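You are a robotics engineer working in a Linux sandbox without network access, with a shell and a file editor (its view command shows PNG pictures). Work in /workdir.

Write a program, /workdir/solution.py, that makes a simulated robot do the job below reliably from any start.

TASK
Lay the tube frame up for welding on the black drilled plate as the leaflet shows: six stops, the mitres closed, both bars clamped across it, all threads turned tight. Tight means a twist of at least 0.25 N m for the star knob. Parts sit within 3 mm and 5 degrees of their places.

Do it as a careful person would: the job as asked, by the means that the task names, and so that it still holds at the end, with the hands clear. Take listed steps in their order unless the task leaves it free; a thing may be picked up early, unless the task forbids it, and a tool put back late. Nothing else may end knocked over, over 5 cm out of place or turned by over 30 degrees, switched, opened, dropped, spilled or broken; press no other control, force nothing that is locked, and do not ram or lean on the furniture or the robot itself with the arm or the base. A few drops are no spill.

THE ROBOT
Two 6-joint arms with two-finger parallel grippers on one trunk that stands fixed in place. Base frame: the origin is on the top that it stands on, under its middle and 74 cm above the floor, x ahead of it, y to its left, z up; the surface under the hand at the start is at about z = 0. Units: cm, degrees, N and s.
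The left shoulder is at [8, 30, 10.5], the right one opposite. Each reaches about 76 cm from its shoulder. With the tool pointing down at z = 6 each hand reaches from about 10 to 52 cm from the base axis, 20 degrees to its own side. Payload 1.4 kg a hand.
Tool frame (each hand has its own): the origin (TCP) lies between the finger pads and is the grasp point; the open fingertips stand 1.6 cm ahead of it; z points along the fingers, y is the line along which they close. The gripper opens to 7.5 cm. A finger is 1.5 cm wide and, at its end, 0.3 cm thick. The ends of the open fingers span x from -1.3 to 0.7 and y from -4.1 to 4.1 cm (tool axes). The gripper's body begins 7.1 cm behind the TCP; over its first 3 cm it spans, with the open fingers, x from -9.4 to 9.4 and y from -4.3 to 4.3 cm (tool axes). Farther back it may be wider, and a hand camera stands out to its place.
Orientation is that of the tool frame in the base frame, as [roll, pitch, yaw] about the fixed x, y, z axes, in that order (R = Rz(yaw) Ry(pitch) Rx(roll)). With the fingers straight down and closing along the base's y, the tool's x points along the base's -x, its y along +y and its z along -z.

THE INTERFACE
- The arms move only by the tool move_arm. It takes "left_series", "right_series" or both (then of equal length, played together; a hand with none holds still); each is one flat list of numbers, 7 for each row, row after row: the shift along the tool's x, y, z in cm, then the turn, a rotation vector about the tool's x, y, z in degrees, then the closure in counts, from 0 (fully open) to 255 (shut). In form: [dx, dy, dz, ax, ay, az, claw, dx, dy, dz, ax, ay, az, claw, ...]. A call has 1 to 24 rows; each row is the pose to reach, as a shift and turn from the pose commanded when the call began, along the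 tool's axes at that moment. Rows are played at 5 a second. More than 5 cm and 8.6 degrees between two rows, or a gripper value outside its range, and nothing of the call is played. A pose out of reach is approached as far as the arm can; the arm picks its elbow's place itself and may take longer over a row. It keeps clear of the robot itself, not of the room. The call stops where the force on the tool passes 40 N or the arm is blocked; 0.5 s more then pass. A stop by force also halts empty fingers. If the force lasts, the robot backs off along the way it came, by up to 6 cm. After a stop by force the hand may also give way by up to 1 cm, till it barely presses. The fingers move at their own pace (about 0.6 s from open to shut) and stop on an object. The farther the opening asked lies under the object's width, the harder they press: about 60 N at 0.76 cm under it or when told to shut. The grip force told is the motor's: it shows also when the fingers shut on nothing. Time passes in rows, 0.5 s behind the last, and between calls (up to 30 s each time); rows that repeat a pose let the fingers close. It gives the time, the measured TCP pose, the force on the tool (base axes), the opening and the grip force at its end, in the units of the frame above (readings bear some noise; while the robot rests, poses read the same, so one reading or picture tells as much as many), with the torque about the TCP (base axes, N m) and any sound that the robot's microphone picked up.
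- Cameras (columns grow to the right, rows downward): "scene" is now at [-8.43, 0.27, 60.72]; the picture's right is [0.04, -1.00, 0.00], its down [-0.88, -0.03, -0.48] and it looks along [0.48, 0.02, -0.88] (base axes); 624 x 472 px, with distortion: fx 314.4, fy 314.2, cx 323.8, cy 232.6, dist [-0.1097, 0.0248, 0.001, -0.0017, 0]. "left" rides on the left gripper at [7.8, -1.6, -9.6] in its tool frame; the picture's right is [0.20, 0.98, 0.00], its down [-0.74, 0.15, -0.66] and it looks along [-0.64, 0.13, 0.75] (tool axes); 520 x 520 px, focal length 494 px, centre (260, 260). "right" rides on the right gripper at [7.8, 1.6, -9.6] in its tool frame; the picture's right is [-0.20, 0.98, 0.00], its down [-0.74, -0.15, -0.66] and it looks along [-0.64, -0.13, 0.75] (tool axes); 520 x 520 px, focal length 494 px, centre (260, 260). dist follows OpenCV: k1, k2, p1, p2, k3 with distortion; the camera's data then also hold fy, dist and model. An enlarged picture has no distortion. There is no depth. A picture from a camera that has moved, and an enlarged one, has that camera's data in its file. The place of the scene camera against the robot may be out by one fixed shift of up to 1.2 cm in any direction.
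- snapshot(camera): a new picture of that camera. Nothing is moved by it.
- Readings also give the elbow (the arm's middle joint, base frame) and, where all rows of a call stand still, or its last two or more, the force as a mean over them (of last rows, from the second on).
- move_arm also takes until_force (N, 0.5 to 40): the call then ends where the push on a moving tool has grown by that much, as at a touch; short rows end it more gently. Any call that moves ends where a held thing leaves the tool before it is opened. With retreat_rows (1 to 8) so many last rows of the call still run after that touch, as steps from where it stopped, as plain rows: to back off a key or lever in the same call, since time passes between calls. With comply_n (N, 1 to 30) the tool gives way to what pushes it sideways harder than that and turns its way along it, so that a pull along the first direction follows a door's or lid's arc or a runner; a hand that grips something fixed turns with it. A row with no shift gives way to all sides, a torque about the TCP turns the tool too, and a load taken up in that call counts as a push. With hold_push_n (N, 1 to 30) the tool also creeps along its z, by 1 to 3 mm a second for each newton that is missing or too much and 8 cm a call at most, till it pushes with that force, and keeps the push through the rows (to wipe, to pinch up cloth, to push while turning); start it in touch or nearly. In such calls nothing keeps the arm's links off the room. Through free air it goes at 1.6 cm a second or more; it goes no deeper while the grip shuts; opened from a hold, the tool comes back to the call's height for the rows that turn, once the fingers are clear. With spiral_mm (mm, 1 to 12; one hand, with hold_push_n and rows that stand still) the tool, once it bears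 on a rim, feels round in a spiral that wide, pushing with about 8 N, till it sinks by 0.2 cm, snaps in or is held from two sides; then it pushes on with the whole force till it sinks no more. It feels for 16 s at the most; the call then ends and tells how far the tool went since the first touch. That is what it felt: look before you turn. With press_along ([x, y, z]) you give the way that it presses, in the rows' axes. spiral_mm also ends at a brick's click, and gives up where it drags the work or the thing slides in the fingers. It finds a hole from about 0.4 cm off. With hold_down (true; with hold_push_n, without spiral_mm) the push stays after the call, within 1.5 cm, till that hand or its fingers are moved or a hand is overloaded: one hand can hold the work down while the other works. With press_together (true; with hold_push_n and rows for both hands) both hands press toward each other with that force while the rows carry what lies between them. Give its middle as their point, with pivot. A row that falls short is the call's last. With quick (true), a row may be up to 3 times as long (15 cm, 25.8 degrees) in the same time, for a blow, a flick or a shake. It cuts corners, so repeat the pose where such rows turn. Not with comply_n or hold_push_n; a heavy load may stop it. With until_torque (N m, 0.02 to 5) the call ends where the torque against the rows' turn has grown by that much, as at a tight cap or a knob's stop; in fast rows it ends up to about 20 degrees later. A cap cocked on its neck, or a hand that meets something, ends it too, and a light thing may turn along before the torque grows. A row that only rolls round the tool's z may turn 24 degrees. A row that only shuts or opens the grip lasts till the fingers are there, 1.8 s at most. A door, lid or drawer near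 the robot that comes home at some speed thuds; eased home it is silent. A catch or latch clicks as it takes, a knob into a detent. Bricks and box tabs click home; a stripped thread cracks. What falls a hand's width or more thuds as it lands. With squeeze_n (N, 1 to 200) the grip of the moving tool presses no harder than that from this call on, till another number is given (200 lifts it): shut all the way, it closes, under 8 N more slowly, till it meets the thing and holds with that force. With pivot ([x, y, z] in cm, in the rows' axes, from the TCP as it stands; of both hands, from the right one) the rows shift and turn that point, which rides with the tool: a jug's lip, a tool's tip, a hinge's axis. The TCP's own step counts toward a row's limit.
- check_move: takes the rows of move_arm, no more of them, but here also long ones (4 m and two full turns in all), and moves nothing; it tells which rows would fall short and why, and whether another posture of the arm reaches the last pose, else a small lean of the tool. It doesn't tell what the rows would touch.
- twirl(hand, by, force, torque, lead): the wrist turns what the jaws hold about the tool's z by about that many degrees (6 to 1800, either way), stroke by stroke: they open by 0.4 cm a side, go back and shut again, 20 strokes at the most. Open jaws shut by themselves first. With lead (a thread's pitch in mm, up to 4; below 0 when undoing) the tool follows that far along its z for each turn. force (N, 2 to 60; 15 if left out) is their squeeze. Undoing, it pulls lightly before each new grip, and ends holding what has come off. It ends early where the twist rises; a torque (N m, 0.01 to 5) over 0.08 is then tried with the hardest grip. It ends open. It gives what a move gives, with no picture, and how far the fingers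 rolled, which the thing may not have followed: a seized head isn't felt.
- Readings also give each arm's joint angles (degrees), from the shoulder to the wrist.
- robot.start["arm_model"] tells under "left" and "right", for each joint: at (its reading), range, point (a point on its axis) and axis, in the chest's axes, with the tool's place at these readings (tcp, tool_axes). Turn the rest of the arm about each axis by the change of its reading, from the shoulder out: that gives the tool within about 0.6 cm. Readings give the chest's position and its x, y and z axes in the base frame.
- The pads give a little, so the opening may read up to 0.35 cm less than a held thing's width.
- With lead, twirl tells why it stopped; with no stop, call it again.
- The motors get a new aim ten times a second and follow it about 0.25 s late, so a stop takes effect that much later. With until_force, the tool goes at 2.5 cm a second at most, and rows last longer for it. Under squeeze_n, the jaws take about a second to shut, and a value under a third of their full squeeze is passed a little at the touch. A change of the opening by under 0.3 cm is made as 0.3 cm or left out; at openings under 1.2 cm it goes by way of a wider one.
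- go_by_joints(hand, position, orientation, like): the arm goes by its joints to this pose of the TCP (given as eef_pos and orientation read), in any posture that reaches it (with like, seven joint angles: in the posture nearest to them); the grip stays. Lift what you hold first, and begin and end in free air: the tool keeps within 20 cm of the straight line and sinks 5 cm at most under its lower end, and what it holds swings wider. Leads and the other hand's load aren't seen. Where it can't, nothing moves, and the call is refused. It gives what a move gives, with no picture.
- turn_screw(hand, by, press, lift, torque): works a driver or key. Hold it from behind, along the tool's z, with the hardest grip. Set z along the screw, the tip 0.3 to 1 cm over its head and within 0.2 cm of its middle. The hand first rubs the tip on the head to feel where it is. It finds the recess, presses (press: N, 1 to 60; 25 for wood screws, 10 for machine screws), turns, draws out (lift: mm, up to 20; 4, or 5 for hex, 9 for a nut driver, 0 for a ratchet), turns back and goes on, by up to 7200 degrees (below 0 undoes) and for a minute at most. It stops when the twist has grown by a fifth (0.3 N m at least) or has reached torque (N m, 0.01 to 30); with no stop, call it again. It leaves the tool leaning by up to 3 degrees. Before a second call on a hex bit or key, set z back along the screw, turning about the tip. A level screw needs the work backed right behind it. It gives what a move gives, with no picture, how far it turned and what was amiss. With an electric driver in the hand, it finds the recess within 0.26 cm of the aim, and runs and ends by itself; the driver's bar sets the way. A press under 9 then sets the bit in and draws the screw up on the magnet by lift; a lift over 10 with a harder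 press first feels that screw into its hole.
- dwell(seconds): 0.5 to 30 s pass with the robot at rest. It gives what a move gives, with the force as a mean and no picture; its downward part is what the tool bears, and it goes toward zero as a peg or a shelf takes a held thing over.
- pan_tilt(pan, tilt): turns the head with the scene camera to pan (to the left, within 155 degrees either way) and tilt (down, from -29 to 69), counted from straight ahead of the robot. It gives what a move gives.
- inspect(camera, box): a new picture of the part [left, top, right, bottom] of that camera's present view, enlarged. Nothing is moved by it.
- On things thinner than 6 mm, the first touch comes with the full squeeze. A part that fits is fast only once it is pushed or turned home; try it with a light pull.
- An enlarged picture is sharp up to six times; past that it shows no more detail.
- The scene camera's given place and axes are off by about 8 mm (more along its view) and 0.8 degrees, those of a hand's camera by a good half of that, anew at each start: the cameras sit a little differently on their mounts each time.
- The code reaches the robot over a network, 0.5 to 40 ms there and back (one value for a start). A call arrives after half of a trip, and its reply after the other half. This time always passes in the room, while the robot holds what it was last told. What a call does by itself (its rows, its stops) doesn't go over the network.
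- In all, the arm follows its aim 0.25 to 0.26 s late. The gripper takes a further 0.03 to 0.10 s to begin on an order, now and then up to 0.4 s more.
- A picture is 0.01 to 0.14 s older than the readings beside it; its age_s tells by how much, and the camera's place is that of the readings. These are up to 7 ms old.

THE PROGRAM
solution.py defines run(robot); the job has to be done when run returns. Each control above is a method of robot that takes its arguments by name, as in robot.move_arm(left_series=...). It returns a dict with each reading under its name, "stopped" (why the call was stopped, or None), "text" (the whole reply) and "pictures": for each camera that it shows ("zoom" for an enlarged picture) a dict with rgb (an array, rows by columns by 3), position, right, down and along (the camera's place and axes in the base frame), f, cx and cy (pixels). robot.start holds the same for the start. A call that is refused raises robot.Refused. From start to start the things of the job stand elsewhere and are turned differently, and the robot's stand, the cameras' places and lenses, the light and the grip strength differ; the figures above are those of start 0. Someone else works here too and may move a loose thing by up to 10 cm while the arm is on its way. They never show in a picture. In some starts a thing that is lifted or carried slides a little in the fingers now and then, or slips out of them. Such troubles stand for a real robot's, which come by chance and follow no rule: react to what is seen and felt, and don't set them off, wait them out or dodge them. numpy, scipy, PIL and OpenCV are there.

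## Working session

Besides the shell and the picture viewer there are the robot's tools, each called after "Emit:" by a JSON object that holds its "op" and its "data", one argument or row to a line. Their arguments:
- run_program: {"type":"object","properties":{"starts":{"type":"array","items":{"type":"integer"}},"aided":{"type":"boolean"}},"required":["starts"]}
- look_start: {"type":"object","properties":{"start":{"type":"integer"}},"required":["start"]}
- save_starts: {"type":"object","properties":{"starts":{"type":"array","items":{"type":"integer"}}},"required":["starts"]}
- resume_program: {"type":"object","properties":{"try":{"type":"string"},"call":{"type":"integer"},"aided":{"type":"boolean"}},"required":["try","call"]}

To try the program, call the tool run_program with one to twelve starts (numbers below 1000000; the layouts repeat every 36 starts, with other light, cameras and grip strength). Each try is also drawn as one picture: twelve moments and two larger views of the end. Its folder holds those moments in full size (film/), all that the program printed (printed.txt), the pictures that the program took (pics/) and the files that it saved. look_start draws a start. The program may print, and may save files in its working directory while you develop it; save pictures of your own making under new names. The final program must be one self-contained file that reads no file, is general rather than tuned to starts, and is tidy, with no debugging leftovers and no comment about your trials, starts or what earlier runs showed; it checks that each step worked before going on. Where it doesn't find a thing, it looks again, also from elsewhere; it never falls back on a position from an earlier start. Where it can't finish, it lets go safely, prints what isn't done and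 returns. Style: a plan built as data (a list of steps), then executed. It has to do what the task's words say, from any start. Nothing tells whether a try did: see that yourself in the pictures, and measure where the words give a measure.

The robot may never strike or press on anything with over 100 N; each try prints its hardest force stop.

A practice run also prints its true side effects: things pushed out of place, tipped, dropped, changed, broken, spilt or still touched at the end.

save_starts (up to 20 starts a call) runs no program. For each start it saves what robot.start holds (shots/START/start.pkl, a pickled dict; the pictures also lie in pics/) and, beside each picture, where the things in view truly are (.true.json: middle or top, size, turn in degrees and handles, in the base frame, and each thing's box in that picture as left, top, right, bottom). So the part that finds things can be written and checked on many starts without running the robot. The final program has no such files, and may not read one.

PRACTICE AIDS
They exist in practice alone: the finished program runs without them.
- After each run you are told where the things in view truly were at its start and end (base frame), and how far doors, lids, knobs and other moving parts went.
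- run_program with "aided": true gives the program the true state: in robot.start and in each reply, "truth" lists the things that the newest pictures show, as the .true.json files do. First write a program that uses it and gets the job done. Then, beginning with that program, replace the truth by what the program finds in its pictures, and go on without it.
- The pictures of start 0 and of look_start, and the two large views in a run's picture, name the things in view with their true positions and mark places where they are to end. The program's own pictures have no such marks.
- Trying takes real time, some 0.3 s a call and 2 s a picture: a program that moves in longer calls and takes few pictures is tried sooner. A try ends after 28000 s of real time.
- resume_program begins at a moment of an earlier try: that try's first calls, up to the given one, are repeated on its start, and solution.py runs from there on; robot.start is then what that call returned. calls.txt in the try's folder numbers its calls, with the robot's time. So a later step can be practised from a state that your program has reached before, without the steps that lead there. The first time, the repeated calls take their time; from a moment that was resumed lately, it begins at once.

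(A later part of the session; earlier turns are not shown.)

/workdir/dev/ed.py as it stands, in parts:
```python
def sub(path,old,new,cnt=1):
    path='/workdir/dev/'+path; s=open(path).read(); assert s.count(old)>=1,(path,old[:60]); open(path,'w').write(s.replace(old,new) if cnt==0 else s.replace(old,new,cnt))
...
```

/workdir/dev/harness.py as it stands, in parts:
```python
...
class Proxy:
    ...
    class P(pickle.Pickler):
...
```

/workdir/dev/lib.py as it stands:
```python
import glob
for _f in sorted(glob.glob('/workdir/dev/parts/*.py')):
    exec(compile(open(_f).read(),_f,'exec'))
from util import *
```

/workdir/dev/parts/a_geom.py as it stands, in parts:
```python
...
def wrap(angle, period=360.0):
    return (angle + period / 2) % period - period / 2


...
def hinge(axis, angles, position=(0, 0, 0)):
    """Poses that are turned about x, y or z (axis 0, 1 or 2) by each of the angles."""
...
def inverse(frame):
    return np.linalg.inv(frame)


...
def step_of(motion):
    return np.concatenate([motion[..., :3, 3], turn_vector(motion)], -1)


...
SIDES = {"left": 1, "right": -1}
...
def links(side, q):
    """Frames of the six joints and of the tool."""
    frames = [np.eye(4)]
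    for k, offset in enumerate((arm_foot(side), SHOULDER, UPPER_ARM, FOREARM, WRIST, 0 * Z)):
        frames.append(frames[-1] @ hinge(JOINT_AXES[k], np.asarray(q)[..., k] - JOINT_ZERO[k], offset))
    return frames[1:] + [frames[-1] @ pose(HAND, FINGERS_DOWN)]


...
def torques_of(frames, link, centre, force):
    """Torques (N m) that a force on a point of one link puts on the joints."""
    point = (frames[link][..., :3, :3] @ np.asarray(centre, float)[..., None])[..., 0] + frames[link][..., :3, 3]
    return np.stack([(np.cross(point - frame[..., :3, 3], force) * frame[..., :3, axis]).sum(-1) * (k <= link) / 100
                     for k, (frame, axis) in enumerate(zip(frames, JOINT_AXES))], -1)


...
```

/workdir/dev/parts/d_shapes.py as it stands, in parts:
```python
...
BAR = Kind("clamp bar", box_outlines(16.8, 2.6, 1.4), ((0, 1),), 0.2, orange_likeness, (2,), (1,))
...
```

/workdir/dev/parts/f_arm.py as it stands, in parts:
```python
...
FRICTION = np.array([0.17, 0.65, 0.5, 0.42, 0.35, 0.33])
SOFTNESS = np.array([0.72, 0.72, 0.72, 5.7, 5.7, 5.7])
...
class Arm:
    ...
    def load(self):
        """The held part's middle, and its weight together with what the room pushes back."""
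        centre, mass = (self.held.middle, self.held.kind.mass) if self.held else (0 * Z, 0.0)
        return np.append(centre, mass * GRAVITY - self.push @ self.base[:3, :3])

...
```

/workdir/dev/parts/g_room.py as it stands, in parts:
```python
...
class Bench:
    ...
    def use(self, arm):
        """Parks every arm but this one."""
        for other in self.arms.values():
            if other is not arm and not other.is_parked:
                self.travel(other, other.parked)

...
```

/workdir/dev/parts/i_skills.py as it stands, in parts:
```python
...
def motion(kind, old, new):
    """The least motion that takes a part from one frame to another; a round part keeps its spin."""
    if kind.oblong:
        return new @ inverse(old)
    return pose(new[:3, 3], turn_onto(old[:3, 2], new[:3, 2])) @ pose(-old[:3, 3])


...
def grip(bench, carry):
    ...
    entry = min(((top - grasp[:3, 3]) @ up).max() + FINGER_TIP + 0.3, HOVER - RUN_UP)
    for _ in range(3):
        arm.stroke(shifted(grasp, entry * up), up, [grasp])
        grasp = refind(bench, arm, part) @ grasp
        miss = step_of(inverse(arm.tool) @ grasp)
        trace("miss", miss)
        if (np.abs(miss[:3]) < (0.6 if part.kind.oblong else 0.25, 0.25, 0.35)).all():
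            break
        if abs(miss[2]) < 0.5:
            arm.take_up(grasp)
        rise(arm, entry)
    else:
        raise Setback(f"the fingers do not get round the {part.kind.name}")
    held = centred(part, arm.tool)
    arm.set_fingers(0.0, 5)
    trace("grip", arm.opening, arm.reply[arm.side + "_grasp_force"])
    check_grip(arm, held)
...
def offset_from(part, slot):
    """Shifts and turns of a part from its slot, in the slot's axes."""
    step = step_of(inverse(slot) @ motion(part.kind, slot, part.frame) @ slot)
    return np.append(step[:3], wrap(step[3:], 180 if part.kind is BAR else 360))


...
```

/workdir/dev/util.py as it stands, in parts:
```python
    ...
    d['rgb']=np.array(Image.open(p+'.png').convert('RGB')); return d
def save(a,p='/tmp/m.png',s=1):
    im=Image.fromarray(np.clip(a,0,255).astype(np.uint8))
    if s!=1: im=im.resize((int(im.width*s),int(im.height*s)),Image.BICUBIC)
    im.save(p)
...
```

```bash
cd /workdir/dev; ls ../runs | tail -12; for s in 17 24 25 28 30 31; do echo == $s; grep -n -B9 -A2 "SETBACK a pose is out" ../runs/034_start$s/trace.txt | cut -c1-230 | head -40; done
```

```text
032_start25
033_start25
033_start3
034_start12
034_start17
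034_start18
034_start24
034_start25
034_start28
034_start3
034_start30
034_start31
== 17
304-[552] carry clamp bar right 1 9.10 [-22.69 -41.9   -0.03] [-0.  5.  7.] [-78.  13. 113.  44.  -1.  19.] [ 29.  13.  97.  61.  -7. -26.] 4.60
305-[555] refind clamp  m0.82 s1.00 c0.96 v0.72 #128 [ 0.1  -0.1   0.02]
306-[556] TEXT check_move ['every row is in reach']
307-[559] refind clamp  m0.82 s0.99 c0.97 v0.76 #129 [ 0.01 -0.02  0.02]
308-[559] miss [ 0.02 -0.14 -0.17 -0.16 -0.46  0.57]
309-[560] grip 2.56 56.40
310-[564] holes 7 [ 0.01 -0.02 -0.03 -0.02 -0.04 -0.01]
311-[565] ends clamp  m0.00 s1.00 c0.00 v0.00 #130 0.75
312-[565] load clamp  m0.00 s1.00 c0.00 v0.00 #131 [-0.06  0.01 -0.03  0.49 -0.06  0.23]
313:[565] SETBACK a pose is out of the right arm's reach
314-[567] STEP 10 lay the bars across 1063.00 1064.00
315-[567] carry clamp bar right 0 6.15 [-22.58 -42.03   0.02] [-0. -5.  7.] [-77.  13. 113.  44.  -0.  18.] [ 13.   5. 106.  59.  -4. -10.] 4.60
316-[569] holes 4 [ 0.   -0.03 -0.02 -0.08 -0.12 -0.05]
317-[570] ends clamp  m0.00 s1.00 c0.00 v0.00 #132 0.75
318-[570] load clamp  m0.00 s1.00 c0.00 v0.00 #133 [ 0.1   0.02 -0.09  0.41  0.26  0.11]
319:[570] SETBACK a pose is out of the right arm's reach
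320-[572] STEP 10 lay the bars across 1067.20 1068.10
321-[572] carry clamp bar right None 18.49 [-22.58 -42.03   0.02] [-28.52 -36.31   0.  ] [-77.  13. 113.  44.  -0.  18.] [-92.  -0. 128.  52. -14. -85.] 4.60
--
342-[605] carry clamp bar right 0 13.96 [-29.05 -25.51  -0.04] [ 0. -5.  7.] [-61. -19. 144.  55.  -3.  58.] [10. 23. 84. 73. -2. -8.] 4.60
343-[608] refind clamp  m0.77 s1.00 c0.95 v0.53 #144 [ 0.04 -0.02  0.  ]
344-[609] TEXT check_move ['every row is in reach']
345-[612] refind clamp  m0.80 s1.00 c0.94 v0.64 #145 [ 0.03 -0.01  0.  ]
346-[612] miss [ 0.17  0.02 -0.12  0.51 -0.43  0.53]
347-[613] grip 2.56 55.90
348-[616] holes 5 [-0.04 -0.04  0.01 -0.17  0.14  0.03]
349-[617] ends clamp  m0.00 s1.00 c0.00 v0.00 #146 0.75
350-[617] load clamp  m0.00 s1.00 c0.00 v0.00 #147 [-0.02  0.05 -0.23  1.04  0.47  0.15]
351:[617] SETBACK a pose is out of the right arm's reach
352-[619] STEP 10 lay the bars across 1139.70 1140.60
353-[619] carry clamp bar right 0 26.45 [-28.98 -25.54  -0.04] [ 0. -5.  7.] [-61. -19. 144.  55.  -3.  58.] [10. 23. 84. 73. -2. -8.] 4.60
354-[621] holes 5 [-0.05 -0.04  0.02 -0.25  0.17  0.1 ]
355-[622] ends clamp  m0.00 s1.00 c0.00 v0.00 #148 0.75
356-[622] load clamp  m0.00 s0.98 c0.00 v0.00 #149 [ 0.04  0.01 -0.01  0.14  0.03 -0.1 ]
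357:[622] SETBACK a pose is out of the right arm's reach
358-[624] STEP 10 lay the bars across 1143.00 1144.00
359-[624] carry clamp bar right None 20.90 [-28.98 -25.54  -0.04] [-28.52 -36.31   0.  ] [-61. -19. 144.  55.  -3.  58.] [-77.  13. 114.  53.  -3.  40.] 4.60
== 24
298-[509] carry clamp bar right 0 12.84 [ -3.82 -46.66  -0.05] [-0. -5.  7.] [ 4. 34. 94. 74.  7. -7.] [ 72.  50.  47.  72. -22. 113.] 4.60
299-[514] refind clamp  m0.71 s0.85 c0.97 v0.77 #126 [-0.1  -0.25 -0.12]
300-[515] TEXT check_move ['every row is in reach']
301-[518] refind clamp  m0.77 s0.93 c0.96 v0.75 #127 [ 0.15  0.03 -0.06]
302-[518] miss [-0.36  0.13 -0.07 -0.06 -0.39 -0.12]
303-[519] grip 2.55 54.00
304-[525] holes 8 [-0.06  0.03 -0.03  0.06 -0.02 -0.06]
305-[526] ends clamp  m0.00 s0.00 c0.00 v0.00 #128 0.50
306-[526] load clamp  m0.00 s0.80 c0.00 v0.00 #129 [ 0.11 -0.   -0.2   0.16  2.15  0.42]
307:[526] SETBACK a pose is out of the right arm's reach
308-[528] STEP 10 lay the bars across 939.20 940.10
309-[528] carry clamp bar right 0 25.84 [ -3.77 -46.87  -0.23] [-0. -5.  7.] [ 4. 34. 94. 74.  6. -7.] [ 72.  50.  47.  72. -22. 113.] 4.60
310-[530] holes 7 [ 0.01 -0.02  0.    0.   -0.09 -0.01]
311-[531] ends clamp  m0.00 s0.00 c0.00 v0.00 #130 0.50
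312-[531] load clamp  m0.00 s0.88 c0.00 v0.00 #131 [ 0.11  0.   -0.18  0.13 -0.   -0.08]
313:[531] SETBACK a pose is out of the right arm's reach
314-[533] STEP 10 lay the bars across 942.80 943.70
315-[533] carry clamp bar right None 19.47 [ -3.77 -46.87  -0.23] [-28.52 -32.44  -0.  ] [ 4. 34. 94. 74.  6. -7.] [ 64.  11. 126.  59.  19. -37.] 4.60
--
319-[541] carry clamp bar left 1 10.71 [-28.52 -32.44  -0.  ] [0. 5. 7.] [-90.  34.  81.  63. -10. -72.] [ -7.   7. 104.  62.   1.   5.] 4.60
320-[549] refind clamp  m0.75 s0.92 c0.96 v0.68 #134 [ 0.19 -0.11 -0.06]
321-[550] TEXT check_move ['every row is in reach']
322-[553] refind clamp  m0.72 s0.87 c0.97 v0.75 #135 [-0.07 -0.01  0.03]
323-[553] miss [-0.06  0.1  -0.11  0.15 -0.33  0.25]
324-[554] grip 2.55 54.10
325-[558] holes 3 [ 0.06  0.02 -0.03 -0.03  0.04 -0.15]
326-[559] ends clamp  m0.00 s1.00 c0.00 v0.00 #136 0.75
327-[559] load clamp  m0.00 s0.95 c0.00 v0.00 #137 [-0.01  0.03 -0.07  0.58 -0.22  0.21]
328:[559] SETBACK a pose is out of the left arm's reach
329-[561] STEP 10 lay the bars across 1010.50 1011.60
330-[561] carry clamp bar left 0 6.88 [-28.39 -32.56  -0.02] [ 0. -5.  7.] [-90.  34.  81.  63. -11. -72.] [-24.  13.  97.  64.   3.  22.] 4.60
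331-[563] holes 4 [-0.05 -0.09 -0.05 -0.11  0.03  0.07]
332-[564] ends clamp  m0.00 s1.00 c0.00 v0.00 #138 0.75
333-[564] load clamp  m0.00 s1.00 c0.00 v0.00 #139 [ 0.04 -0.01 -0.09  0.25  0.21  0.13]
334:[564] SETBACK a pose is out of the left arm's reach
335-[566] STEP 10 lay the bars across 1014.90 1015.90
336-[566] carry clamp bar left None 18.03 [-28.39 -32.56  -0.02] [-0.53 33.15  0.  ] [-90.  34.  81.  63. -11. -72.] [ 38.  27.  94.  54.  -6. -40.] 4.60
== 25
565-[575] refind clamp  m0.79 s0.96 c0.95 v0.76 #160 [-0.02 -0.02 -0.05]
566-[575] miss [ 0.2   0.05  0.08 -0.19 -0.13 -0.1 ]
567-[576] TEXT move_arm ['stops so far: 1']
568-[576] grip 2.51 51.20
569-[577] TEXT move_arm ['stops so far: 1']
570-[578] TEXT move_arm ['stops so far: 1']
571-[579] holes 4 [ 0.    0.02 -0.02 -0.04  0.06  0.04]
572-[580] ends clamp  m0.00 s1.00 c0.00 v0.00 #161 0.75
573-[580] load clamp  m0.00 s1.00 c0.00 v0.00 #162 [-0.03 -0.01 -0.07 -0.09  0.12 -0.03]
574:[580] SETBACK a pose is out of the right arm's reach
575-[581] TEXT move_arm ['stops so far: 1']
576-[582] TEXT move_arm ['stops so far: 1']
577-[582] STEP 10 lay the bars across 993.00 993.90
578-[582] carry clamp bar right 1 23.08 [ -2.34 -43.91  -0.05] [0. 5. 7.] [-61.  49.  56.  60.  15.  52.] [ 13.  -5. 116.  48.  -4. -11.] 4.60
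579-[583] TEXT move_arm ['stops so far: 1']
580-[584] holes 4 [ 0.03  0.02 -0.02  0.01 -0.05 -0.01]
581-[585] ends clamp  m0.00 s1.00 c0.00 v0.00 #163 0.75
582-[585] load clamp  m0.00 s1.00 c0.00 v0.00 #164 [ 0.02  0.   -0.01  0.06 -0.01  0.  ]
583:[585] SETBACK a pose is out of the right arm's reach
584-[586] TEXT move_arm ['stops so far: 1']
585-[587] TEXT move_arm ['stops so far: 1']
== 28
511-[849] carry clamp bar right 1 9.59 [-13.54 -51.17  -0.02] [0. 5. 7.] [-57.   2. 126.  35. -12. -29.] [ 49.  28.  76.  63. -15. -46.] 4.60
512-[853] refind clamp  m0.80 s0.99 c0.96 v0.68 #256 [ 0.07 -0.16 -0.02]
513-[854] TEXT check_move ['every row is in reach']
514-[857] refind clamp  m0.82 s0.99 c0.97 v0.77 #257 [-0.04 -0.08  0.08]
515-[857] miss [-0.21  0.11 -0.18  0.11 -0.35 -0.06]
516-[858] grip 2.55 49.60
517-[862] holes 3 [-0.01  0.03 -0.04  0.01  0.03  0.04]
518-[863] ends clamp  m0.00 s1.00 c0.00 v0.00 #258 0.75
519-[863] load clamp  m0.00 s0.97 c0.00 v0.00 #259 [-0.02 -0.01 -0.17 -0.67 -0.26  0.36]
520:[863] SETBACK a pose is out of the right arm's reach
521-[865] holes 0 [ 0.  0. -0. -0.  0.  0.]
522-[866] ends clamp  m0.00 s0.93 c0.00 v0.00 #260 0.73
== 30
410-[692] TEXT move_arm ["right hand out of reach, approached as far as the arm can: row 1 (row 1: the arm can't take that pose from this posture; short by 0.0 cm and 4.0 degrees)"]
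411-[695] refind clamp  m0.85 s1.00 c0.92 v0.87 #192 [-0.01 -0.04 -0.06]
412-[696] TEXT check_move ['every row is in reach']
413-[699] refind clamp  m0.76 s0.97 c0.86 v0.82 #193 [ 0.02 -0.04  0.09]
414-[699] miss [-0.11 -0.04 -0.2   0.13 -0.08  0.04]
415-[700] grip 2.55 53.70
416-[705] holes 6 [ 0.06  0.06  0.03 -0.03 -0.1  -0.18]
417-[706] ends clamp  m0.00 s0.00 c0.00 v0.00 #194 0.50
418-[706] load clamp  m0.00 s0.93 c0.00 v0.00 #195 [ 0.08  0.05 -0.27  0.21  1.36  0.48]
419:[706] SETBACK a pose is out of the right arm's reach
420-[708] STEP 10 lay the bars across 1185.00 1185.90
421-[708] carry clamp bar right 1 24.43 [ -9.65 -49.14  -0.  ] [-0.  5.  7.] [-37.  19. 116.  66.   9. -23.] [ 70.  50.  46.  71. -23. 109.] 4.60
422-[710] holes 6 [ 0.13 -0.08 -0.02 -0.04 -0.24 -0.08]
423-[711] ends clamp  m0.00 s0.00 c0.00 v0.00 #196 0.50
424-[711] load clamp  m0.00 s0.95 c0.00 v0.00 #197 [0.01 0.01 0.01 0.3  0.04 0.13]
425:[711] SETBACK a pose is out of the right arm's reach
426-[713] STEP 10 lay the bars across 1188.00 1189.00
427-[713] carry clamp bar right None 17.48 [ -9.65 -49.14  -0.  ] [-27.48   2.21   0.  ] [-37.  19. 116.  66.   9. -23.] [ 76.  45.  72.  66.  25. -77.] 4.60
== 31
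309-[492] carry clamp bar right 0 9.29 [  3.16 -46.76  -0.06] [ 0. -5.  7.] [-35.  26.  95.  55. -11. -67.] [ 36.  18.  89.  63.  -6. -33.] 4.60
310-[496] refind clamp  m0.82 s1.00 c0.97 v0.72 #140 [ 0.01 -0.18 -0.03]
311-[497] TEXT check_move ['every row is in reach']
312-[500] refind clamp  m0.83 s1.00 c0.97 v0.76 #141 [-0.02  0.01  0.05]
313-[500] miss [-0.15  0.05 -0.04  0.04 -0.64  0.2 ]
314-[501] grip 2.55 50.30
315-[504] holes 5 [-0.05 -0.01 -0.08  0.02  0.22 -0.02]
316-[505] ends clamp  m0.00 s0.95 c0.00 v0.00 #142 0.75
317-[505] load clamp  m0.00 s0.99 c0.00 v0.00 #143 [ 0.06 -0.03 -0.13 -0.77 -0.09  0.31]
318:[505] SETBACK a pose is out of the right arm's reach
319-[507] STEP 10 lay the bars across 868.80 869.70
320-[507] carry clamp bar right 1 7.44 [  3.15 -46.92  -0.04] [0. 5. 7.] [-35.  26.  95.  55. -12. -68.] [ 47.  34.  65.  72.  -8. -44.] 4.60
321-[509] holes 7 [-0.    0.   -0.05  0.    0.05 -0.01]
322-[510] ends clamp  m0.00 s0.88 c0.00 v0.00 #144 0.61
323-[510] load clamp  m0.00 s0.97 c0.00 v0.00 #145 [ 0.05 -0.   -0.01 -0.16  0.15  0.07]
324:[510] SETBACK a pose is out of the right arm's reach
325-[512] STEP 10 lay the bars across 872.90 873.90
326-[512] carry clamp bar right None 18.10 [  3.15 -46.92  -0.04] [ 10.83 -45.11   0.  ] [-35.  26.  95.  55. -12. -68.] [-25.  39.  75.  57.   3.  27.] 4.60
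--
346-[542] carry clamp bar right 1 19.92 [-17.16 -31.4   -0.02] [0. 5. 7.] [-51.  16. 120.  67.   5. -14.] [ 71.  12. 106.  52. -24. 113.] 4.60
347-[546] refind clamp  m0.70 s0.88 c0.95 v0.63 #156 [-0.    0.06  0.01]
348-[547] TEXT check_move ['every row is in reach']
349-[550] refind clamp  m0.70 s0.93 c0.95 v0.47 #157 [ 0.03 -0.06  0.08]
350-[550] miss [-0.11  0.02 -0.2  -0.16 -0.17 -0.36]
351-[551] grip 2.57 49.70
352-[557] holes 7 [ 0.01  0.04 -0.03  0.22 -0.05 -0.04]
353-[558] ends clamp  m0.00 s0.00 c0.00 v0.00 #158 0.50
354-[558] load clamp  m0.00 s1.00 c0.00 v0.00 #159 [-0.06 -0.01  0.08  0.3  -3.03  0.52]
355:[558] SETBACK a pose is out of the right arm's reach
356-[560] STEP 10 lay the bars across 945.90 946.80
357-[560] carry clamp bar right None 26.53 [-17.13 -31.4    0.06] [ -7.17 -45.34   0.  ] [-52.  16. 120.  67.   6. -15.] [-80.   6. 130.  47.  23. -77.] 4.60
--
361-[570] carry clamp bar right 1 11.78 [ -7.17 -45.34   0.  ] [0. 5. 7.] [-55.   0. 128.  42.  27.  75.] [ 55.  19.  90.  51. -25. -49.] 4.60
362-[574] refind clamp  m0.84 s1.00 c0.97 v0.80 #162 [0.8  0.32 0.09]
363-[575] TEXT check_move ['every row is in reach']
364-[578] refind clamp  m0.86 s0.94 c0.94 v0.95 #163 [ 0.12  0.01 -0.03]
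365-[578] miss [-0.06 -0.14 -0.14  0.28 -0.31  0.32]
366-[579] grip 2.55 49.90
367-[583] holes 2 [ 0.1  -0.01  0.   -0.07 -0.21 -0.1 ]
368-[584] ends clamp  m0.00 s0.00 c0.00 v0.00 #164 0.50
```

```bash
cd /workdir/dev; cat ck.py tr.py ed.py plansim.py; nproc; free -g
```

```text
from lib import *
import lib,sys
sys.modules.setdefault('__main__')
class _R:
    class Refused(Exception): pass
    n=0
def trace(*a): pass
def checkpoint(*a): pass
lib.trace=trace; lib.checkpoint=checkpoint
def ck(run,n=None):
    d=sorted(glob.glob(f'/workdir/runs/{run}*'))[-1] if not glob.glob(f'/workdir/runs/{run}') else f'/workdir/runs/{run}'
    ns=sorted(int(f.split('_')[-1][:-4]) for f in glob.glob(d+'/ck_*.pkl')); n=max(x for x in ns if n is None or x<=n)
    objs={k:v for k,v in vars(lib).items()}; objs['robot']=_R()
    class U(pickle.Unpickler):
        def persistent_load(s,k): return objs[k]
    return U(open(f'{d}/ck_{n}.pkl','rb')).load()
def bench(s):
    objs={k:v for k,v in vars(lib).items()}; objs['robot']=_R()
    class U(pickle.Unpickler):
        def persistent_load(s,k): return objs[k]
    return U(open(f'/workdir/dev/b/{s}.pkl','rb')).load()
import sys,glob; from util import *
d=(glob.glob(f'/workdir/runs/{sys.argv[1]}') or sorted(glob.glob(f'/workdir/runs/{sys.argv[1]}*')))[-1]; fs=sorted(glob.glob(d+'/tr/*.jpg'))
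if len(sys.argv)>2:
    ids=[]
    for a in sys.argv[2:]:
        a=a.split('-'); ids+=range(int(a[0]),int(a[-1])+1)
    fs=[f for f in fs if int(f[-7:-4]) in ids]
save(tile([np.array(Image.open(f)) for f in fs[:24]],min(len(fs),4 if len(fs)<=8 else 6)))
def sub(path,old,new,cnt=1):
    path='/workdir/dev/'+path; s=open(path).read(); assert s.count(old)>=1,(path,old[:60]); open(path,'w').write(s.replace(old,new) if cnt==0 else s.replace(old,new,cnt))
def cut(path,a,b,new):
    path='/workdir/dev/'+path; s=open(path).read(); i=s.index(a); j=s.index(b,i) if b else len(s); open(path,'w').write(s[:i]+new+s[j:])
import sys,time,os; sys.path.insert(0,'/workdir/dev')
from fb import *
def prep(s):
    b=bench(s); b.loose=[p for p in b.loose if not (p.kind is KNOB and p.merit<0.6)]
    for t in truth(run_of(s)):
        k=NAME[t[0]]
        if k in b.missing() and all(norm(apply(inverse(b.base),p.middle)-t[1:4])>2.6 for p in b.loose):
            f=b.base@flat_pose(t[1],t[2],0,t[4]+90*(k is BAR))
            if k is KNOB and 12<f[0,3]<14.7 and abs(f[1,3])<17: f[0,3]=14.7
            b.loose.append(Part(k,f))
    return b
def sim(s,kinds=KIT):
    b=prep(s); t0=time.time(); out=f'{s}:'
    for k in KIT:
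        if k in kinds: out+=f' | {k.name[:2]}'
        for _ in range(3*KIT[k]*(k in kinds)):
            if not any(p.kind is k for p in b.loose): break
            try: c=plan_carry(b,k)
            except Setback as e:
                out+=f' STUCK{[(*apply(inverse(b.base),p.middle)[:2].round().tolist(),round(p.tilt)) for p in b.loose if p.kind is k]}'; break
            out+=f" {c.arm.side[0]}{'' if c.number is not None else '*'}{c.cost:.0f}"+(f"(s{c.style},y{np.degrees(np.arcsin(c.grasp[2,1])):.0f},t{Part(k,c.slot).tilt:.0f})" if k is PIN and (c.style>29 or abs(c.grasp[2,1])>0.1) else '')
            c.part.frame=c.slot
            if c.number is not None: b.loose.remove(c.part); b.placed[k,c.number]=c.part
        for n,S in enumerate(SLOTS[k]): b.placed.setdefault((k,n),Part(k,S))
        b.loose=[p for p in b.loose if p.kind is not k]
    print(out,f'{time.time()-t0:.0f}s',flush=True)
if __name__=='__main__':
    for s in map(int,sys.argv[1:]): sim(s,[k for k in KIT if k.name[:4] in os.environ.get('K',k.name)])
2
               total        used        free      shared  buff/cache   available
Mem:               3           0           3           0           0           3
Swap:              0           0           0
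```

```bash
cd /workdir/dev; cp -r parts parts_bak4; for s in 18 30 31; do echo == $s; grep -v "stops so far" ../runs/034_start$s/trace.txt | sed -n '/STEP 12/,$p' | grep -E "carry|SETBACK|pull|aim|winding" | cut -c1-230 | head -30; done; for s in 24 25 28 17; do grep -h winding ../runs/034_start$s/trace.txt; done
```

```text
== 18
[633] carry star knob right 0 8.18 [ -7.   -44.91  -0.02] [ 0.  -5.   8.4] [-26.   2. 126.  49.  -0.  63.] [51. 23. 79. 73.  0. 84.] 5.90
[650] aim [-0.05 -0.04  0.2 ] [ 0.03  0.25 -0.08  0.06 -0.13  0.17]
[654] pull 25 0.07 [ 0.24 -0.13  0.77] [-8.1, -6.1, -7.8]
[659] carry star knob right 1 11.21 [ 21.21 -38.14  -0.02] [0.  5.  8.4] [-3. 52. 51. 72. -0. 93.] [ 59.  39.  55.  82.   0. 107.] 5.90
[672] aim [0.27 0.29 0.13] [ 0.06 -0.04  0.24  0.48  0.   -0.01]
[674] aim [ 0.1   0.22 -0.04] [-0.02  0.14 -0.2   1.18  0.08  0.11]
[676] aim [0.21 0.23 0.24] [ 0.04  0.38 -0.22  1.59 -0.07  0.04]
[677] SETBACK the right hand has no room to turn the star knob
[680] carry star knob right 1 24.47 [ 21.4  -38.06   0.03] [0.  5.  8.4] [-3. 53. 50. 73. -0. 93.] [ 59.  39.  55.  82.   0. 107.] 5.90
[684] aim [0.4  0.78 0.62] [-0.06  0.49  0.06  0.8  -0.02  0.17]
[686] aim [ 0.32  0.36 -0.08] [ 0.12  0.89 -0.74  1.6  -0.18 -0.11]
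[688] aim [ 0.17  0.23 -0.07] [ 0.05  1.69 -1.54  2.4  -0.05 -0.12]
[689] SETBACK the right hand has no room to turn the star knob
[692] carry star knob right None 14.94 [ 21.4  -38.06   0.03] [-21.61 -11.78   0.  ] [-3. 53. 50. 73. -0. 93.] [ 75.  -1. 129.  49.   0.   0.] 5.90
[698] carry star knob left 1 9.64 [-21.61 -11.78   0.  ] [0.  5.  8.4] [-74.  33.  84.  62.  -3.  88.] [-33.  21.  84.  75.  -2.  91.] 5.90
[721] aim [-0.2  -0.13 -0.06] [ 0.17 -0.1   0.06 -0.06 -0.06  0.04]
[723] aim [-0.    0.07 -0.  ] [ 0.06  0.18 -0.39  0.24  0.06  0.04]
[727] pull 25 0.06 [0.06 0.12 0.71] [-5.0, 5.1, -8.3]
[732] winding [[3, 25], [25, 3]]
== 30
[751] carry star knob right 0 11.40 [ 13.41 -46.37  -0.02] [ 0.  -5.   8.4] [-14.  34.  83.  60.   0. -87.] [ 58.  39.  55.  82.   1. 104.] 5.90
[769] aim [ 0.07  0.29 -0.14] [-0.04 -0.22  0.04  0.34 -0.07 -0.04]
[771] aim [ 0.03 -0.04 -0.28] [-0.04 -0.36 -0.17  0.52 -0.01  0.02]
[772] SETBACK the right hand has no room to turn the star knob
[775] carry star knob right 0 25.04 [ 13.46 -46.46  -0.03] [ 0.  -5.   8.4] [-14.  34.  83.  60.   1. -87.] [ 58.  39.  55.  82.   1. 104.] 5.90
[779] aim [ 0.06  0.04 -0.2 ] [ 0.01  0.8  -0.8   0.8   0.1   0.06]
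[780] SETBACK the right hand has no room to turn the star knob
[783] carry star knob right None 14.42 [ 13.46 -46.46  -0.03] [-21.52  -0.86   0.  ] [-14.  34.  83.  60.   1. -87.] [83. 42. 69. 65.  1.  5.] 5.90
[790] carry star knob left 1 8.85 [-21.52  -0.86   0.  ] [0.  5.  8.4] [-68.   3. 126.  55.  -1. -10.] [-18.  10.  98.  76.  -1. 105.] 5.90
[810] aim [ 0.02  0.16 -0.21] [-0.16 -0.23 -0.05  0.    0.04  0.13]
[812] aim [ 0.01  0.05 -0.1 ] [-0.15 -0.33 -0.07  0.02 -0.08  0.13]
[816] pull 25 0.04 [-0.02  0.28  0.67] [-4.9, 4.5, -13.4]
[821] carry star knob right 0 29.53 [ 17.93 -37.43  -0.02] [ 0.  -5.   8.4] [10. 42. 71. 65.  1. 96.] [  47.   39.   55.   82.    1. -110.] 5.90
[839] aim [0.53 0.42 0.1 ] [-0.07  0.13 -0.02  0.8   0.18  0.12]
[841] aim [-0.32 -0.28 -0.27] [-0.06  0.93 -0.82  1.6   0.04  0.1 ]
[843] aim [ 0.04  0.05 -0.41] [ 0.01  1.73 -1.62  2.4  -0.18  0.03]
[844] SETBACK the right hand has no room to turn the star knob
[847] carry star knob right None 14.49 [ 17.97 -37.38  -0.06] [-21.52  -0.86   0.  ] [10. 42. 70. 65.  0. 96.] [83. 42. 69. 65.  1.  5.] 5.90
[854] carry star knob left 0 8.91 [-21.52  -0.86   0.  ] [ 0.  -5.   8.4] [-68.   3. 126.  55.  -1. -10.] [-32.  22.  83.  79.  -1. 104.] 5.90
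[863] SETBACK a star knob is not where it was
[897] carry star knob left 0 9.29 [-19.51   6.91  -0.01] [ 0.  -5.   8.4] [-62. -16. 142.  57.  -1. -60.] [-32.  22.  83.  79.  -1. 104.] 5.90
[913] aim [-0.    0.12  0.03] [ 0.   -0.09  0.19 -0.29  0.01 -0.06]
[917] pull 25 0.03 [0.05 0.35 0.74] [-4.9, 2.9, -6.3]
[922] winding [[9, 3], [25, 0]]
== 31
[623] carry star knob right 0 8.31 [ 12.06 -22.51  -0.01] [ 0.  -5.   8.4] [ -1.  31.  89.  60.  -1. -92.] [44. 17. 88. 74. -0. 93.] 5.90
[639] aim [ 0.19 -0.06 -0.12] [ 0.18 -0.3   0.23 -0.13 -0.13 -0.12]
[641] aim [-0.07  0.04  0.05] [ 0.2  -0.31  0.31 -0.2  -0.18 -0.15]
[645] pull 25 0.04 [-0.13  0.13  0.79] [-5.2, -2.2, -10.9]
[650] carry star knob right 1 9.83 [  7.82 -30.69  -0.01] [0.  5.  8.4] [-3. 31. 89. 60. -1. 37.] [ 54.  30.  70.  79.  -0. 114.] 5.90
[664] aim [ 0.16  0.02 -0.28] [ 0.08 -0.21 -0.1   0.25 -0.09 -0.16]
[666] aim [ 0.   -0.03 -0.1 ] [-0.   -0.22 -0.25  0.37  0.11 -0.07]
[667] SETBACK the right hand has no room to turn the star knob
[670] carry star knob right 1 9.49 [  7.83 -30.64  -0.04] [0.  5.  8.4] [-3. 31. 88. 60. -1. 36.] [54. 36. 61. 82. -0. 83.] 5.90
[674] aim [ 0.19  0.12 -0.21] [ 0.11 -0.35  0.19  0.11 -0.15 -0.11]
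[676] aim [ 0.02 -0.17 -0.17] [ 0.16 -0.41  0.03  0.05 -0.01 -0.15]
[678] aim [-0.06  0.02 -0.03] [ 0.1  -0.33 -0.22  0.18  0.02 -0.05]
[682] pull 25 0.07 [ 0.12 -0.03  0.73] [-6.2, -7.4, -9.9]
[687] winding [[0, 25], [4, 6]]
[702] winding [[25, 0], [25, 0]]
[722] winding [[0, 25], [0, 25]]
```

```bash
cd /workdir/dev; grep -v "stops so far" ../runs/034_start28/trace.txt | sed -n '/STEP 5/,/STEP 10/p' | cut -c1-200 | grep -vE "^\[[0-9]+\] (holes|ends|push|work|TEXT check)" | head -150
```

```text
[249] STEP 5 lay the long tubes 430.80 499.00
[249] carry long tube left 0 10.00 [ 7.97 34.   -0.01] [-7.45 -0.    4.5 ] [ -1.  18. 106.  39.   5.  14.] [-55.  23.  88.  54. -13. -36.] 4.50
[256] refind long t m0.78 s0.98 c0.89 v0.65 #44 [ 0.14  0.04 -0.07]
[260] refind long t m0.80 s0.99 c0.99 v0.68 #45 [ 0.11 -0.02  0.03]
[260] miss [-0.69  0.23 -0.36  0.57 -0.47 -0.42]
[263] refind long t m0.77 s0.96 c0.95 v0.68 #46 [ 0.06  0.04 -0.01]
[263] miss [-0.2   0.06  0.01 -0.07 -0.13 -0.22]
[264] grip 2.49 50.30
[270] load long t m0.00 s0.95 c0.00 v0.00 #49 [ 0.16 -0.01 -0.17 -0.11  0.03 -0.24]
[274] load long t m0.00 s1.00 c0.00 v0.00 #52 [ 0.15  0.03 -0.03  0.69 -0.41 -0.02]
[274] aim [-0.49 -0.24 -0.54] [ 0.49 -0.4  -0.1   0.15  0.18 -0.4 ]
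[278] load long t m0.00 s1.00 c0.00 v0.00 #55 [-0.06  0.02  0.01  0.25  0.02 -0.1 ]
[278] aim [-0.15 -0.05 -0.29] [ 0.72 -0.46 -0.49  0.43  0.1  -0.44]
[282] load long t m0.00 s1.00 c0.00 v0.00 #58 [ 0.    0.   -0.03 -0.01  0.01  0.01]
[282] aim [-0.05  0.04 -0.02] [ 0.79 -0.41 -0.57  0.41 -0.11 -0.53]
[283] enter [ 0.02 -0.04  0.04] [1.6, -0.8, -2.1]
[287] load long t m0.00 s0.94 c0.00 v0.00 #61 [ 0.05 -0.05 -0.12  0.03  0.17 -0.01]
[287] settle [ 0.08  0.01 -0.02  0.14 -0.31  0.47]
[291] load long t m0.00 s0.90 c0.00 v0.00 #64 [ 0.02  0.    0.01  0.02 -0.08  0.01]
[291] settle [ 0.12  0.13 -0.01  0.28 -0.36 -0.17]
[295] load long t m0.00 s0.94 c0.00 v0.00 #67 [-0.    0.03  0.06 -0.03 -0.5  -0.22]
[295] settle [ 0.07  0.09 -0.1   0.47 -0.75  0.1 ]
[306] measure long t m0.81 s0.97 c0.97 v0.39 #68 #69 #70 [ 0.3  -0.13 -0.04  0.07 -0.03  0.06]
[306] carry long tube left 1 11.34 [ 2.68 23.99 -0.01] [ 7.45 -0.    4.5 ] [-19.   3. 127.  23.   4.   6.] [-38.  42.  60.  60. -25. -51.] 4.50
[310] refind long t m0.74 s0.95 c0.97 v0.57 #71 [ 0.19 -0.01 -0.11]
[314] refind long t m0.78 s0.99 c0.99 v0.61 #72 [ 0.2  -0.12  0.07]
[314] miss [-0.89  0.25 -0.28  0.5  -0.75 -0.3 ]
[317] refind long t m0.78 s0.99 c0.98 v0.60 #73 [-0.05  0.03  0.01]
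[317] miss [-0.16  0.14 -0.12  0.12 -0.42 -0.18]
[318] grip 2.49 50.40
[324] load long t m0.00 s0.95 c0.00 v0.00 #76 [ 0.34 -0.   -0.28  0.06 -0.27  0.05]
[328] load long t m0.00 s0.97 c0.00 v0.00 #79 [ 0.02  0.   -0.01  0.09 -0.06 -0.05]
[328] aim [-0.66 -0.5  -0.65] [ 0.49  0.15 -0.8   0.75  0.11 -0.33]
[332] load long t m0.00 s0.97 c0.00 v0.00 #82 [-0.08 -0.    0.05 -0.02  0.02  0.01]
[332] aim [-0.24  0.04 -0.6 ] [ 0.66  0.06 -1.55  1.01 -0.02 -0.47]
[336] load long t m0.00 s0.95 c0.00 v0.00 #85 [ 0.07 -0.   -0.04 -0.07  0.01  0.03]
[336] aim [-0.19 -0.03 -0.01] [ 0.74  0.03 -1.39  0.75 -0.05 -0.53]
[337] enter [ 0.04 -0.07  0.23] [2.4, -1.6, -1.3]
[341] load long t m0.00 s0.96 c0.00 v0.00 #88 [ 0.14 -0.    0.09 -0.01 -0.35 -0.02]
[341] settle [-0.19  0.02 -0.07 -0.35  0.78 -0.11]
[345] load long t m0.00 s0.97 c0.00 v0.00 #91 [-0.02  0.01  0.04 -0.02 -0.08 -0.02]
[345] settle [ 0.07 -0.1  -0.01 -0.23  0.05 -0.04]
[355] measure long t m0.79 s0.96 c0.97 v0.37 #92 #93 #94 [-0.13 -0.14 -0.04 -0.05  0.07 -0.02]
[355] STEP 6 true up the long tubes 619.10 514.50
[363] refind long t m0.68 s0.93 c0.98 v0.46 #95 [ 0.01 -0.05  0.06]
[367] refind long t m0.34 s0.93 c0.29 v0.43 #96 [-0.04  0.08 -0.11]
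[367] SETBACK a long tube is not where it was
[386] head stop p m0.89 s0.95 c0.98 v0.71 #97 [-0.01  0.03  0.02 -0.33 -0.59  0.  ]
[387] head stop p m0.82 s0.88 c0.97 v0.74 #98 [-0.05  0.    0.05 -0.39 -0.31  0.  ]
[388] head stop p m0.84 s0.90 c0.98 v0.71 #99 [-0.03 -0.01  0.14 -0.02 -0.32  0.  ]
[389] head stop p m0.78 s0.88 c0.90 v0.55 #100 [-0.01  0.01  0.09 -0.29 -0.58  0.  ]
[390] head stop p m0.80 s0.91 c0.93 v0.54 #101 [-0.01 -0.01  0.06 -0.04 -0.18  0.  ]
[391] head stop p m0.82 s0.87 c0.98 v0.72 #102 [-0.06  0.03  0.12 -0.03 -0.54  0.  ]
[393] head long t m0.78 s0.94 c0.99 v0.38 #103 #104 [ 0.3  -0.15 -0.02  0.09  0.02  0.02]
[395] head long t m0.78 s0.96 c0.97 v0.36 #105 #106 [-0.14 -0.12 -0.02 -0.06 -0.04  0.06]
[395] stock [('clamp ', 20.1, -55.6, 0.7, 0, 1.0), ('blue b', 29.6, -31.0, 1.4, 0, 0.78), ('clamp ', 19.0, -40.1, 0.7, 0, 0.78), ('short ', 18.2, 7.7, 1.2, 0, 0.91), ('star k', 8.2, -7.8, 1.5, 0, 0.86
[395] pano 107
[395] truth [('stop p', 24.5, -14.0, 5.0, -57.0, 0), ('stop p', 24.5, 6.0, 5.0, 36.0, 0), ('stop p', 34.5, -19.0, 5.0, 58.0, 0), ('stop p', 34.5, 11.0, 5.0, -95.0, 0), ('stop p', 44.5, -14.0, 5.0, 133
[395] STEP 6 true up the long tubes 653.50 668.30
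[400] refind long t m0.72 s0.98 c0.92 v0.45 #108 [ 0.08 -0.06 -0.05]
[404] refind long t m0.73 s1.00 c0.92 v0.41 #109 [ 0.01 -0.1  -0.05]
[404] miss [-0.02  0.56 -0.6  -0.71 -0.65  0.07]
[407] refind long t m0.73 s1.00 c0.96 v0.41 #110 [-0.05  0.06  0.05]
[407] miss [ 0.13  0.47 -0.75 -0.56 -0.47 -0.07]
[410] refind long t m0.73 s1.00 c0.93 v0.42 #111 [ 0.01 -0.09  0.01]
[410] miss [-0.11  0.52 -0.59 -0.83 -0.38 -0.14]
[411] SETBACK the fingers do not get round the long tube
[431] head stop p m0.89 s0.95 c0.98 v0.71 #112 [-0.01  0.03  0.03 -0.38 -0.61  0.  ]
[432] head stop p m0.83 s0.89 c0.97 v0.74 #113 [-0.05  0.    0.07 -0.39 -0.39  0.  ]
[433] head stop p m0.85 s0.91 c0.98 v0.71 #114 [-0.03 -0.    0.13  0.05 -0.42  0.  ]
[434] head stop p m0.76 s0.85 c0.90 v0.55 #115 [-0.01  0.01  0.09 -0.29 -0.57  0.  ]
[435] head stop p m0.78 s0.88 c0.93 v0.54 #116 [-0.   -0.02  0.05 -0.05 -0.15  0.  ]
[436] head stop p m0.83 s0.88 c0.98 v0.72 #117 [-0.05  0.02  0.13 -0.11 -0.55  0.  ]
[438] head long t m0.77 s0.93 c0.99 v0.38 #118 #119 [ 0.3  -0.17 -0.02  0.09  0.03 -0.04]
[440] head long t m0.77 s0.95 c0.98 v0.36 #120 #121 [-0.13 -0.12 -0.02 -0.06 -0.04  0.06]
[440] stock [('clamp ', 20.1, -55.6, 0.7, 0, 1.0), ('blue b', 29.6, -31.0, 1.4, 0, 0.78), ('clamp ', 19.0, -40.1, 0.7, 0, 0.78), ('short ', 18.2, 7.7, 1.2, 0, 0.91), ('star k', 8.2, -7.8, 1.5, 0, 0.84
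[440] pano 122
[440] truth [('stop p', 24.5, -14.0, 5.0, -57.0, 0), ('stop p', 24.5, 6.0, 5.0, 36.0, 0), ('stop p', 34.5, -19.0, 5.0, 58.0, 0), ('stop p', 34.5, 11.0, 5.0, -95.0, 0), ('stop p', 44.5, -14.0, 5.0, 133
[440] STEP 6 true up the long tubes 731.40 715.80
[445] refind long t m0.72 s0.99 c0.99 v0.45 #123 [ 0.06 -0.11  0.05]
[449] refind long t m0.38 s0.92 c0.31 v0.66 #124 [-0.13 -0.37  0.15]
[449] miss [ 0.23  0.07 -0.39  0.32 -0.07  0.26]
[452] refind long t m0.62 s1.00 c0.61 v0.53 #125 [ 0.08  0.42 -0.19]
[452] miss [-0.6  -0.23  0.43 -0.3  -0.48 -0.32]
[455] refind long t m0.38 s0.96 c0.32 v0.53 #126 [-0.07 -0.31  0.14]
[455] miss [ 0.39  0.16 -0.35 -0.08  0.55  0.31]
[456] SETBACK the fingers do not get round the long tube
[475] head stop p m0.88 s0.94 c0.98 v0.71 #127 [-0.01  0.04  0.03 -0.34 -0.61  0.  ]
[476] head stop p m0.80 s0.85 c0.97 v0.74 #128 [-0.06 -0.    0.07 -0.41 -0.35  0.  ]
[477] head stop p m0.85 s0.91 c0.98 v0.71 #129 [-0.04 -0.01  0.14  0.04 -0.38  0.  ]
[478] head stop p m0.78 s0.88 c0.90 v0.55 #130 [-0.01  0.01  0.09 -0.3  -0.58  0.  ]
[479] head stop p m0.80 s0.91 c0.93 v0.54 #131 [-0.   -0.02  0.05 -0.07 -0.15  0.  ]
[480] head stop p m0.85 s0.89 c0.98 v0.81 #132 [-0.06  0.02  0.17 -0.01 -0.79  0.  ]
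[482] head long t m0.33 s0.69 c0.99 v0.40 #133 #134 [ 0.57 -0.19  0.01  0.08  0.   -0.05]
[484] head long t m0.78 s0.96 c0.98 v0.36 #135 #136 [-0.13 -0.12 -0.02 -0.06 -0.04  0.07]
[484] stock [('clamp ', 20.1, -55.6, 0.7, 0, 1.0), ('blue b', 29.6, -31.0, 1.4, 0, 0.79), ('clamp ', 19.0, -40.1, 0.7, 0, 0.78), ('short ', 18.2, 7.7, 1.2, 0, 0.96), ('star k', 8.2, -7.8, 1.5, 0, 0.86
[484] pano 137
[484] truth [('stop p', 24.5, -14.0, 5.0, -57.0, 0), ('stop p', 24.5, 6.0, 5.0, 36.0, 0), ('stop p', 34.5, -19.0, 5.0, 58.0, 0), ('stop p', 34.5, 11.0, 5.0, -95.0, 0), ('stop p', 44.5, -14.0, 5.0, 133
[484] STEP 6 true up the long tubes 773.30 789.40
[489] refind long t m0.77 s1.00 c0.93 v0.52 #138 [ 0.1   0.26 -0.04]
[493] refind long t m0.77 s1.00 c0.91 v0.52 #139 [-0.02 -0.11 -0.02]
[493] miss [ 0.12  0.45 -0.52 -0.37 -0.35  0.07]
[496] refind long t m0.77 s1.00 c0.91 v0.52 #140 [ 0.   -0.08 -0.04]
[496] miss [ 0.04  0.45 -0.55 -0.57 -0.32 -0.23]
[499] refind long t m0.77 s1.00 c0.91 v0.52 #141 [ 0.01  0.06 -0.01]
[499] miss [ 0.18  0.48 -0.56 -0.33 -0.69 -0.03]
[500] SETBACK the fingers do not get round the long tube
[519] head stop p m0.86 s0.92 c0.98 v0.71 #142 [-0.01  0.03  0.03 -0.38 -0.58  0.  ]
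[520] head stop p m0.80 s0.85 c0.97 v0.74 #143 [-0.05 -0.01  0.05 -0.41 -0.3   0.  ]
[521] head stop p m0.87 s0.93 c0.98 v0.71 #144 [-0.03  0.    0.15  0.01 -0.2   0.  ]
[522] head stop p m0.78 s0.88 c0.90 v0.55 #145 [-0.01  0.01  0.09 -0.32 -0.55  0.  ]
[523] head stop p m0.78 s0.88 c0.93 v0.54 #146 [-0.   -0.02  0.06 -0.06 -0.15  0.  ]
[524] head stop p m0.82 s0.87 c0.98 v0.72 #147 [-0.06  0.03  0.13  0.   -0.65  0.  ]
[526] head long t m0.77 s0.93 c0.99 v0.38 #148 #149 [ 0.3  -0.17 -0.02  0.1   0.03 -0.03]
[528] head long t m0.78 s0.96 c0.98 v0.36 #150 #151 [-0.12 -0.12 -0.02 -0.06 -0.04  0.06]
[528] stock [('clamp ', 20.1, -55.6, 0.7, 0, 1.0), ('blue b', 29.6, -31.0, 1.4, 0, 0.79), ('clamp ', 19.0, -40.1, 0.7, 0, 0.78), ('short ', 18.2, 7.7, 1.2, 0, 0.97), ('star k', 8.2, -7.8, 1.5, 0, 0.86
[528] pano 152
[528] truth [('stop p', 24.5, -14.0, 5.0, -57.0, 0), ('stop p', 24.5, 6.0, 5.0, 36.0, 0), ('stop p', 34.5, -19.0, 5.0, 58.0, 0), ('stop p', 34.5, 11.0, 5.0, -95.0, 0), ('stop p', 44.5, -14.0, 5.0, 133
[528] STEP 6 true up the long tubes 848.90 834.90
[533] refind long t m0.69 s0.96 c0.98 v0.36 #153 [-0.   -0.11 -0.  ]
[537] refind long t m0.66 s0.97 c0.94 v0.32 #154 [ 0.02  0.18 -0.04]
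[537] miss [-0.35 -0.26 -0.    0.24 -0.26 -0.11]
[540] refind long t m0.70 s1.00 c0.96 v0.33 #155 [ 0.01 -0.23  0.02]
[540] miss [ 0.28  0.1  -0.29 -0.03 -0.16  0.09]
[541] grip 2.49 49.60
[544] load long t m0.00 s1.00 c0.00 v0.00 #158 [-0.18 -0.    0.18  0.28  0.2   0.33]
[548] load long t m0.00 s1.00 c0.00 v0.00 #161 [ 0.1   0.01 -0.09 -0.02 -0.01 -0.14]
[548] settle [-0.03  0.13 -0.11  0.46  0.07  0.29]
[555] measure long t m0.78 s0.95 c0.98 v0.39 #162 #163 #164 [-0.15 -0.17 -0.01  0.07 -0.08 -0.07]
[555] STEP 7 lay the short tubes 848.90 898.30
[555] carry short tube left 1 12.32 [ 9.82 52.5  -0.01] [ 0.   12.45  4.5 ] [ 25.  37.  78.  48.  -5. -17.] [-35.  20.  93.  53.  10.  30.] 4.50
[562] refind short  m0.77 s1.00 c0.95 v0.54 #165 [ 0.19  0.04 -0.08]
[566] refind short  m0.78 s0.98 c0.95 v0.62 #166 [-0.07 -0.01  0.09]
[566] miss [-0.46  0.37 -0.4   0.49 -0.19 -0.26]
[569] refind short  m0.79 s0.99 c0.95 v0.62 #167 [ 0.05 -0.04 -0.01]
[569] miss [-0.5   0.16 -0.13  0.07 -0.46 -0.38]
[570] grip 2.46 49.60
[574] load short  m0.00 s1.00 c0.00 v0.00 #169 [-0.19  0.01 -0.19  0.41 -0.71  0.23]
[577] load short  m0.00 s0.96 c0.00 v0.00 #171 [ 0.01 -0.   -0.04 -0.07  0.22  0.05]
[577] aim [-0.48 -0.28 -0.42] [ 0.59 -0.23 -0.4   0.04 -0.1  -0.23]
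[580] load short  m0.00 s0.96 c0.00 v0.00 #173 [ 0.03  0.01 -0.01  0.01 -0.06 -0.  ]
[580] aim [-0.16 -0.07 -0.31] [ 0.69 -0.31 -0.72  0.29 -0.01 -0.17]
[583] load short  m0.00 s0.96 c0.00 v0.00 #175 [ 0.    0.   -0.02  0.03 -0.24  0.  ]
[583] aim [ 0.   -0.05  0.04] [ 0.82 -0.29 -0.75  0.39 -0.22 -0.12]
[584] enter [ 0.3  -0.17  0.09] [2.5, -1.9, -1.1]
[588] level [-0.32  0.13  0.67] [ 0.64 -0.63 -0.23] [0.2, 0.4, -0.5]
[589] down [ 0.1  -0.06 -0.03] [-1.8, 1.4, -1.5]
[591] load short  m0.00 s1.00 c0.00 v0.00 #177 [ 0.01  0.    0.03 -0.01  0.14 -0.04]
[601] measure short  m0.71 s1.00 c0.98 v0.36 #178 #179 [ 0.17 -0.02 -0.   -0.   -0.01  0.13]
[601] carry short tube left 0 20.39 [-16.56  12.09  -0.02] [  0.   -12.45   4.5 ] [-41. -28. 153.  27. -29. -41.] [-68.  52.  44.  69.  35.  59.] 4.50
```

```bash
cd /workdir/dev; python3 - <<'E'
from ed import *
sub('parts/i_skills.py','''    """The least motion that takes a part from one frame to another; a round part keeps its spin."""
    if kind.oblong:
''','''    """The least motion that takes a part from one frame to another; a round part keeps its spin, a bar either end."""
    if kind is BAR and old[:3, 0] @ new[:3, 0] < 0:
        new = new @ hinge(2, 180)
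    if kind.oblong:
''')
sub('parts/i_skills.py','''    step = step_of(inverse(slot) @ motion(part.kind, slot, part.frame) @ slot)
    return np.append(step[:3], wrap(step[3:], 180 if part.kind is BAR else 360))
''','''    return step_of(inverse(slot) @ motion(part.kind, slot, part.frame) @ slot)
''')
sub('parts/i_skills.py',"if abs(miss[2]) < 0.5:","if miss[2] < 0.5:")
E
cat lib.py; cat > lag.py <<'E'
from lib import *
import matplotlib; matplotlib.use('Agg'); import matplotlib.pyplot as P
runs=sys.argv[1:]
fig,ax=P.subplots(len(runs)*2,6,figsize=(16,3.6*len(runs)))
for i,r in enumerate(runs):
    L=pickle.load(open(f'/workdir/runs/{r}/lags.pkl','rb'))
    for j,side in enumerate(SIDES):
        E=[e for e in L if e['side']==side and e['by'][0]=='swing']
        q=np.array([e['q'] for e in E]); o=np.array([e['orders'][-1] for e in E]); w=np.array([e['way'] for e in E])
        sag=np.array([SOFTNESS*torques_of(links(side,e['q']),6,e['load'][:3],e['load'][3:]) for e in E])
        res=q-o-sag+FRICTION*w
        for k in range(6):
            a=ax[2*i+j,k]; a.scatter(q[:,k],res[:,k],c=w[:,k],cmap='bwr',s=8); a.set_ylim(-1.5,1.5); a.grid(); a.tick_params(labelsize=7)
P.tight_layout(); P.savefig('/tmp/m.png',dpi=90)
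E
python3 lag.py 034_start28 034_start30 034_start17
```

```text
import glob
for _f in sorted(glob.glob('/workdir/dev/parts/*.py')):
    exec(compile(open(_f).read(),_f,'exec'))
from util import *Traceback (most recent call last):
  File "/workdir/dev/lag.py", line 2, in <module>
    import matplotlib; matplotlib.use('Agg'); import matplotlib.pyplot as P
    ^^^^^^^^^^^^^^^^^
ModuleNotFoundError: No module named 'matplotlib'
```

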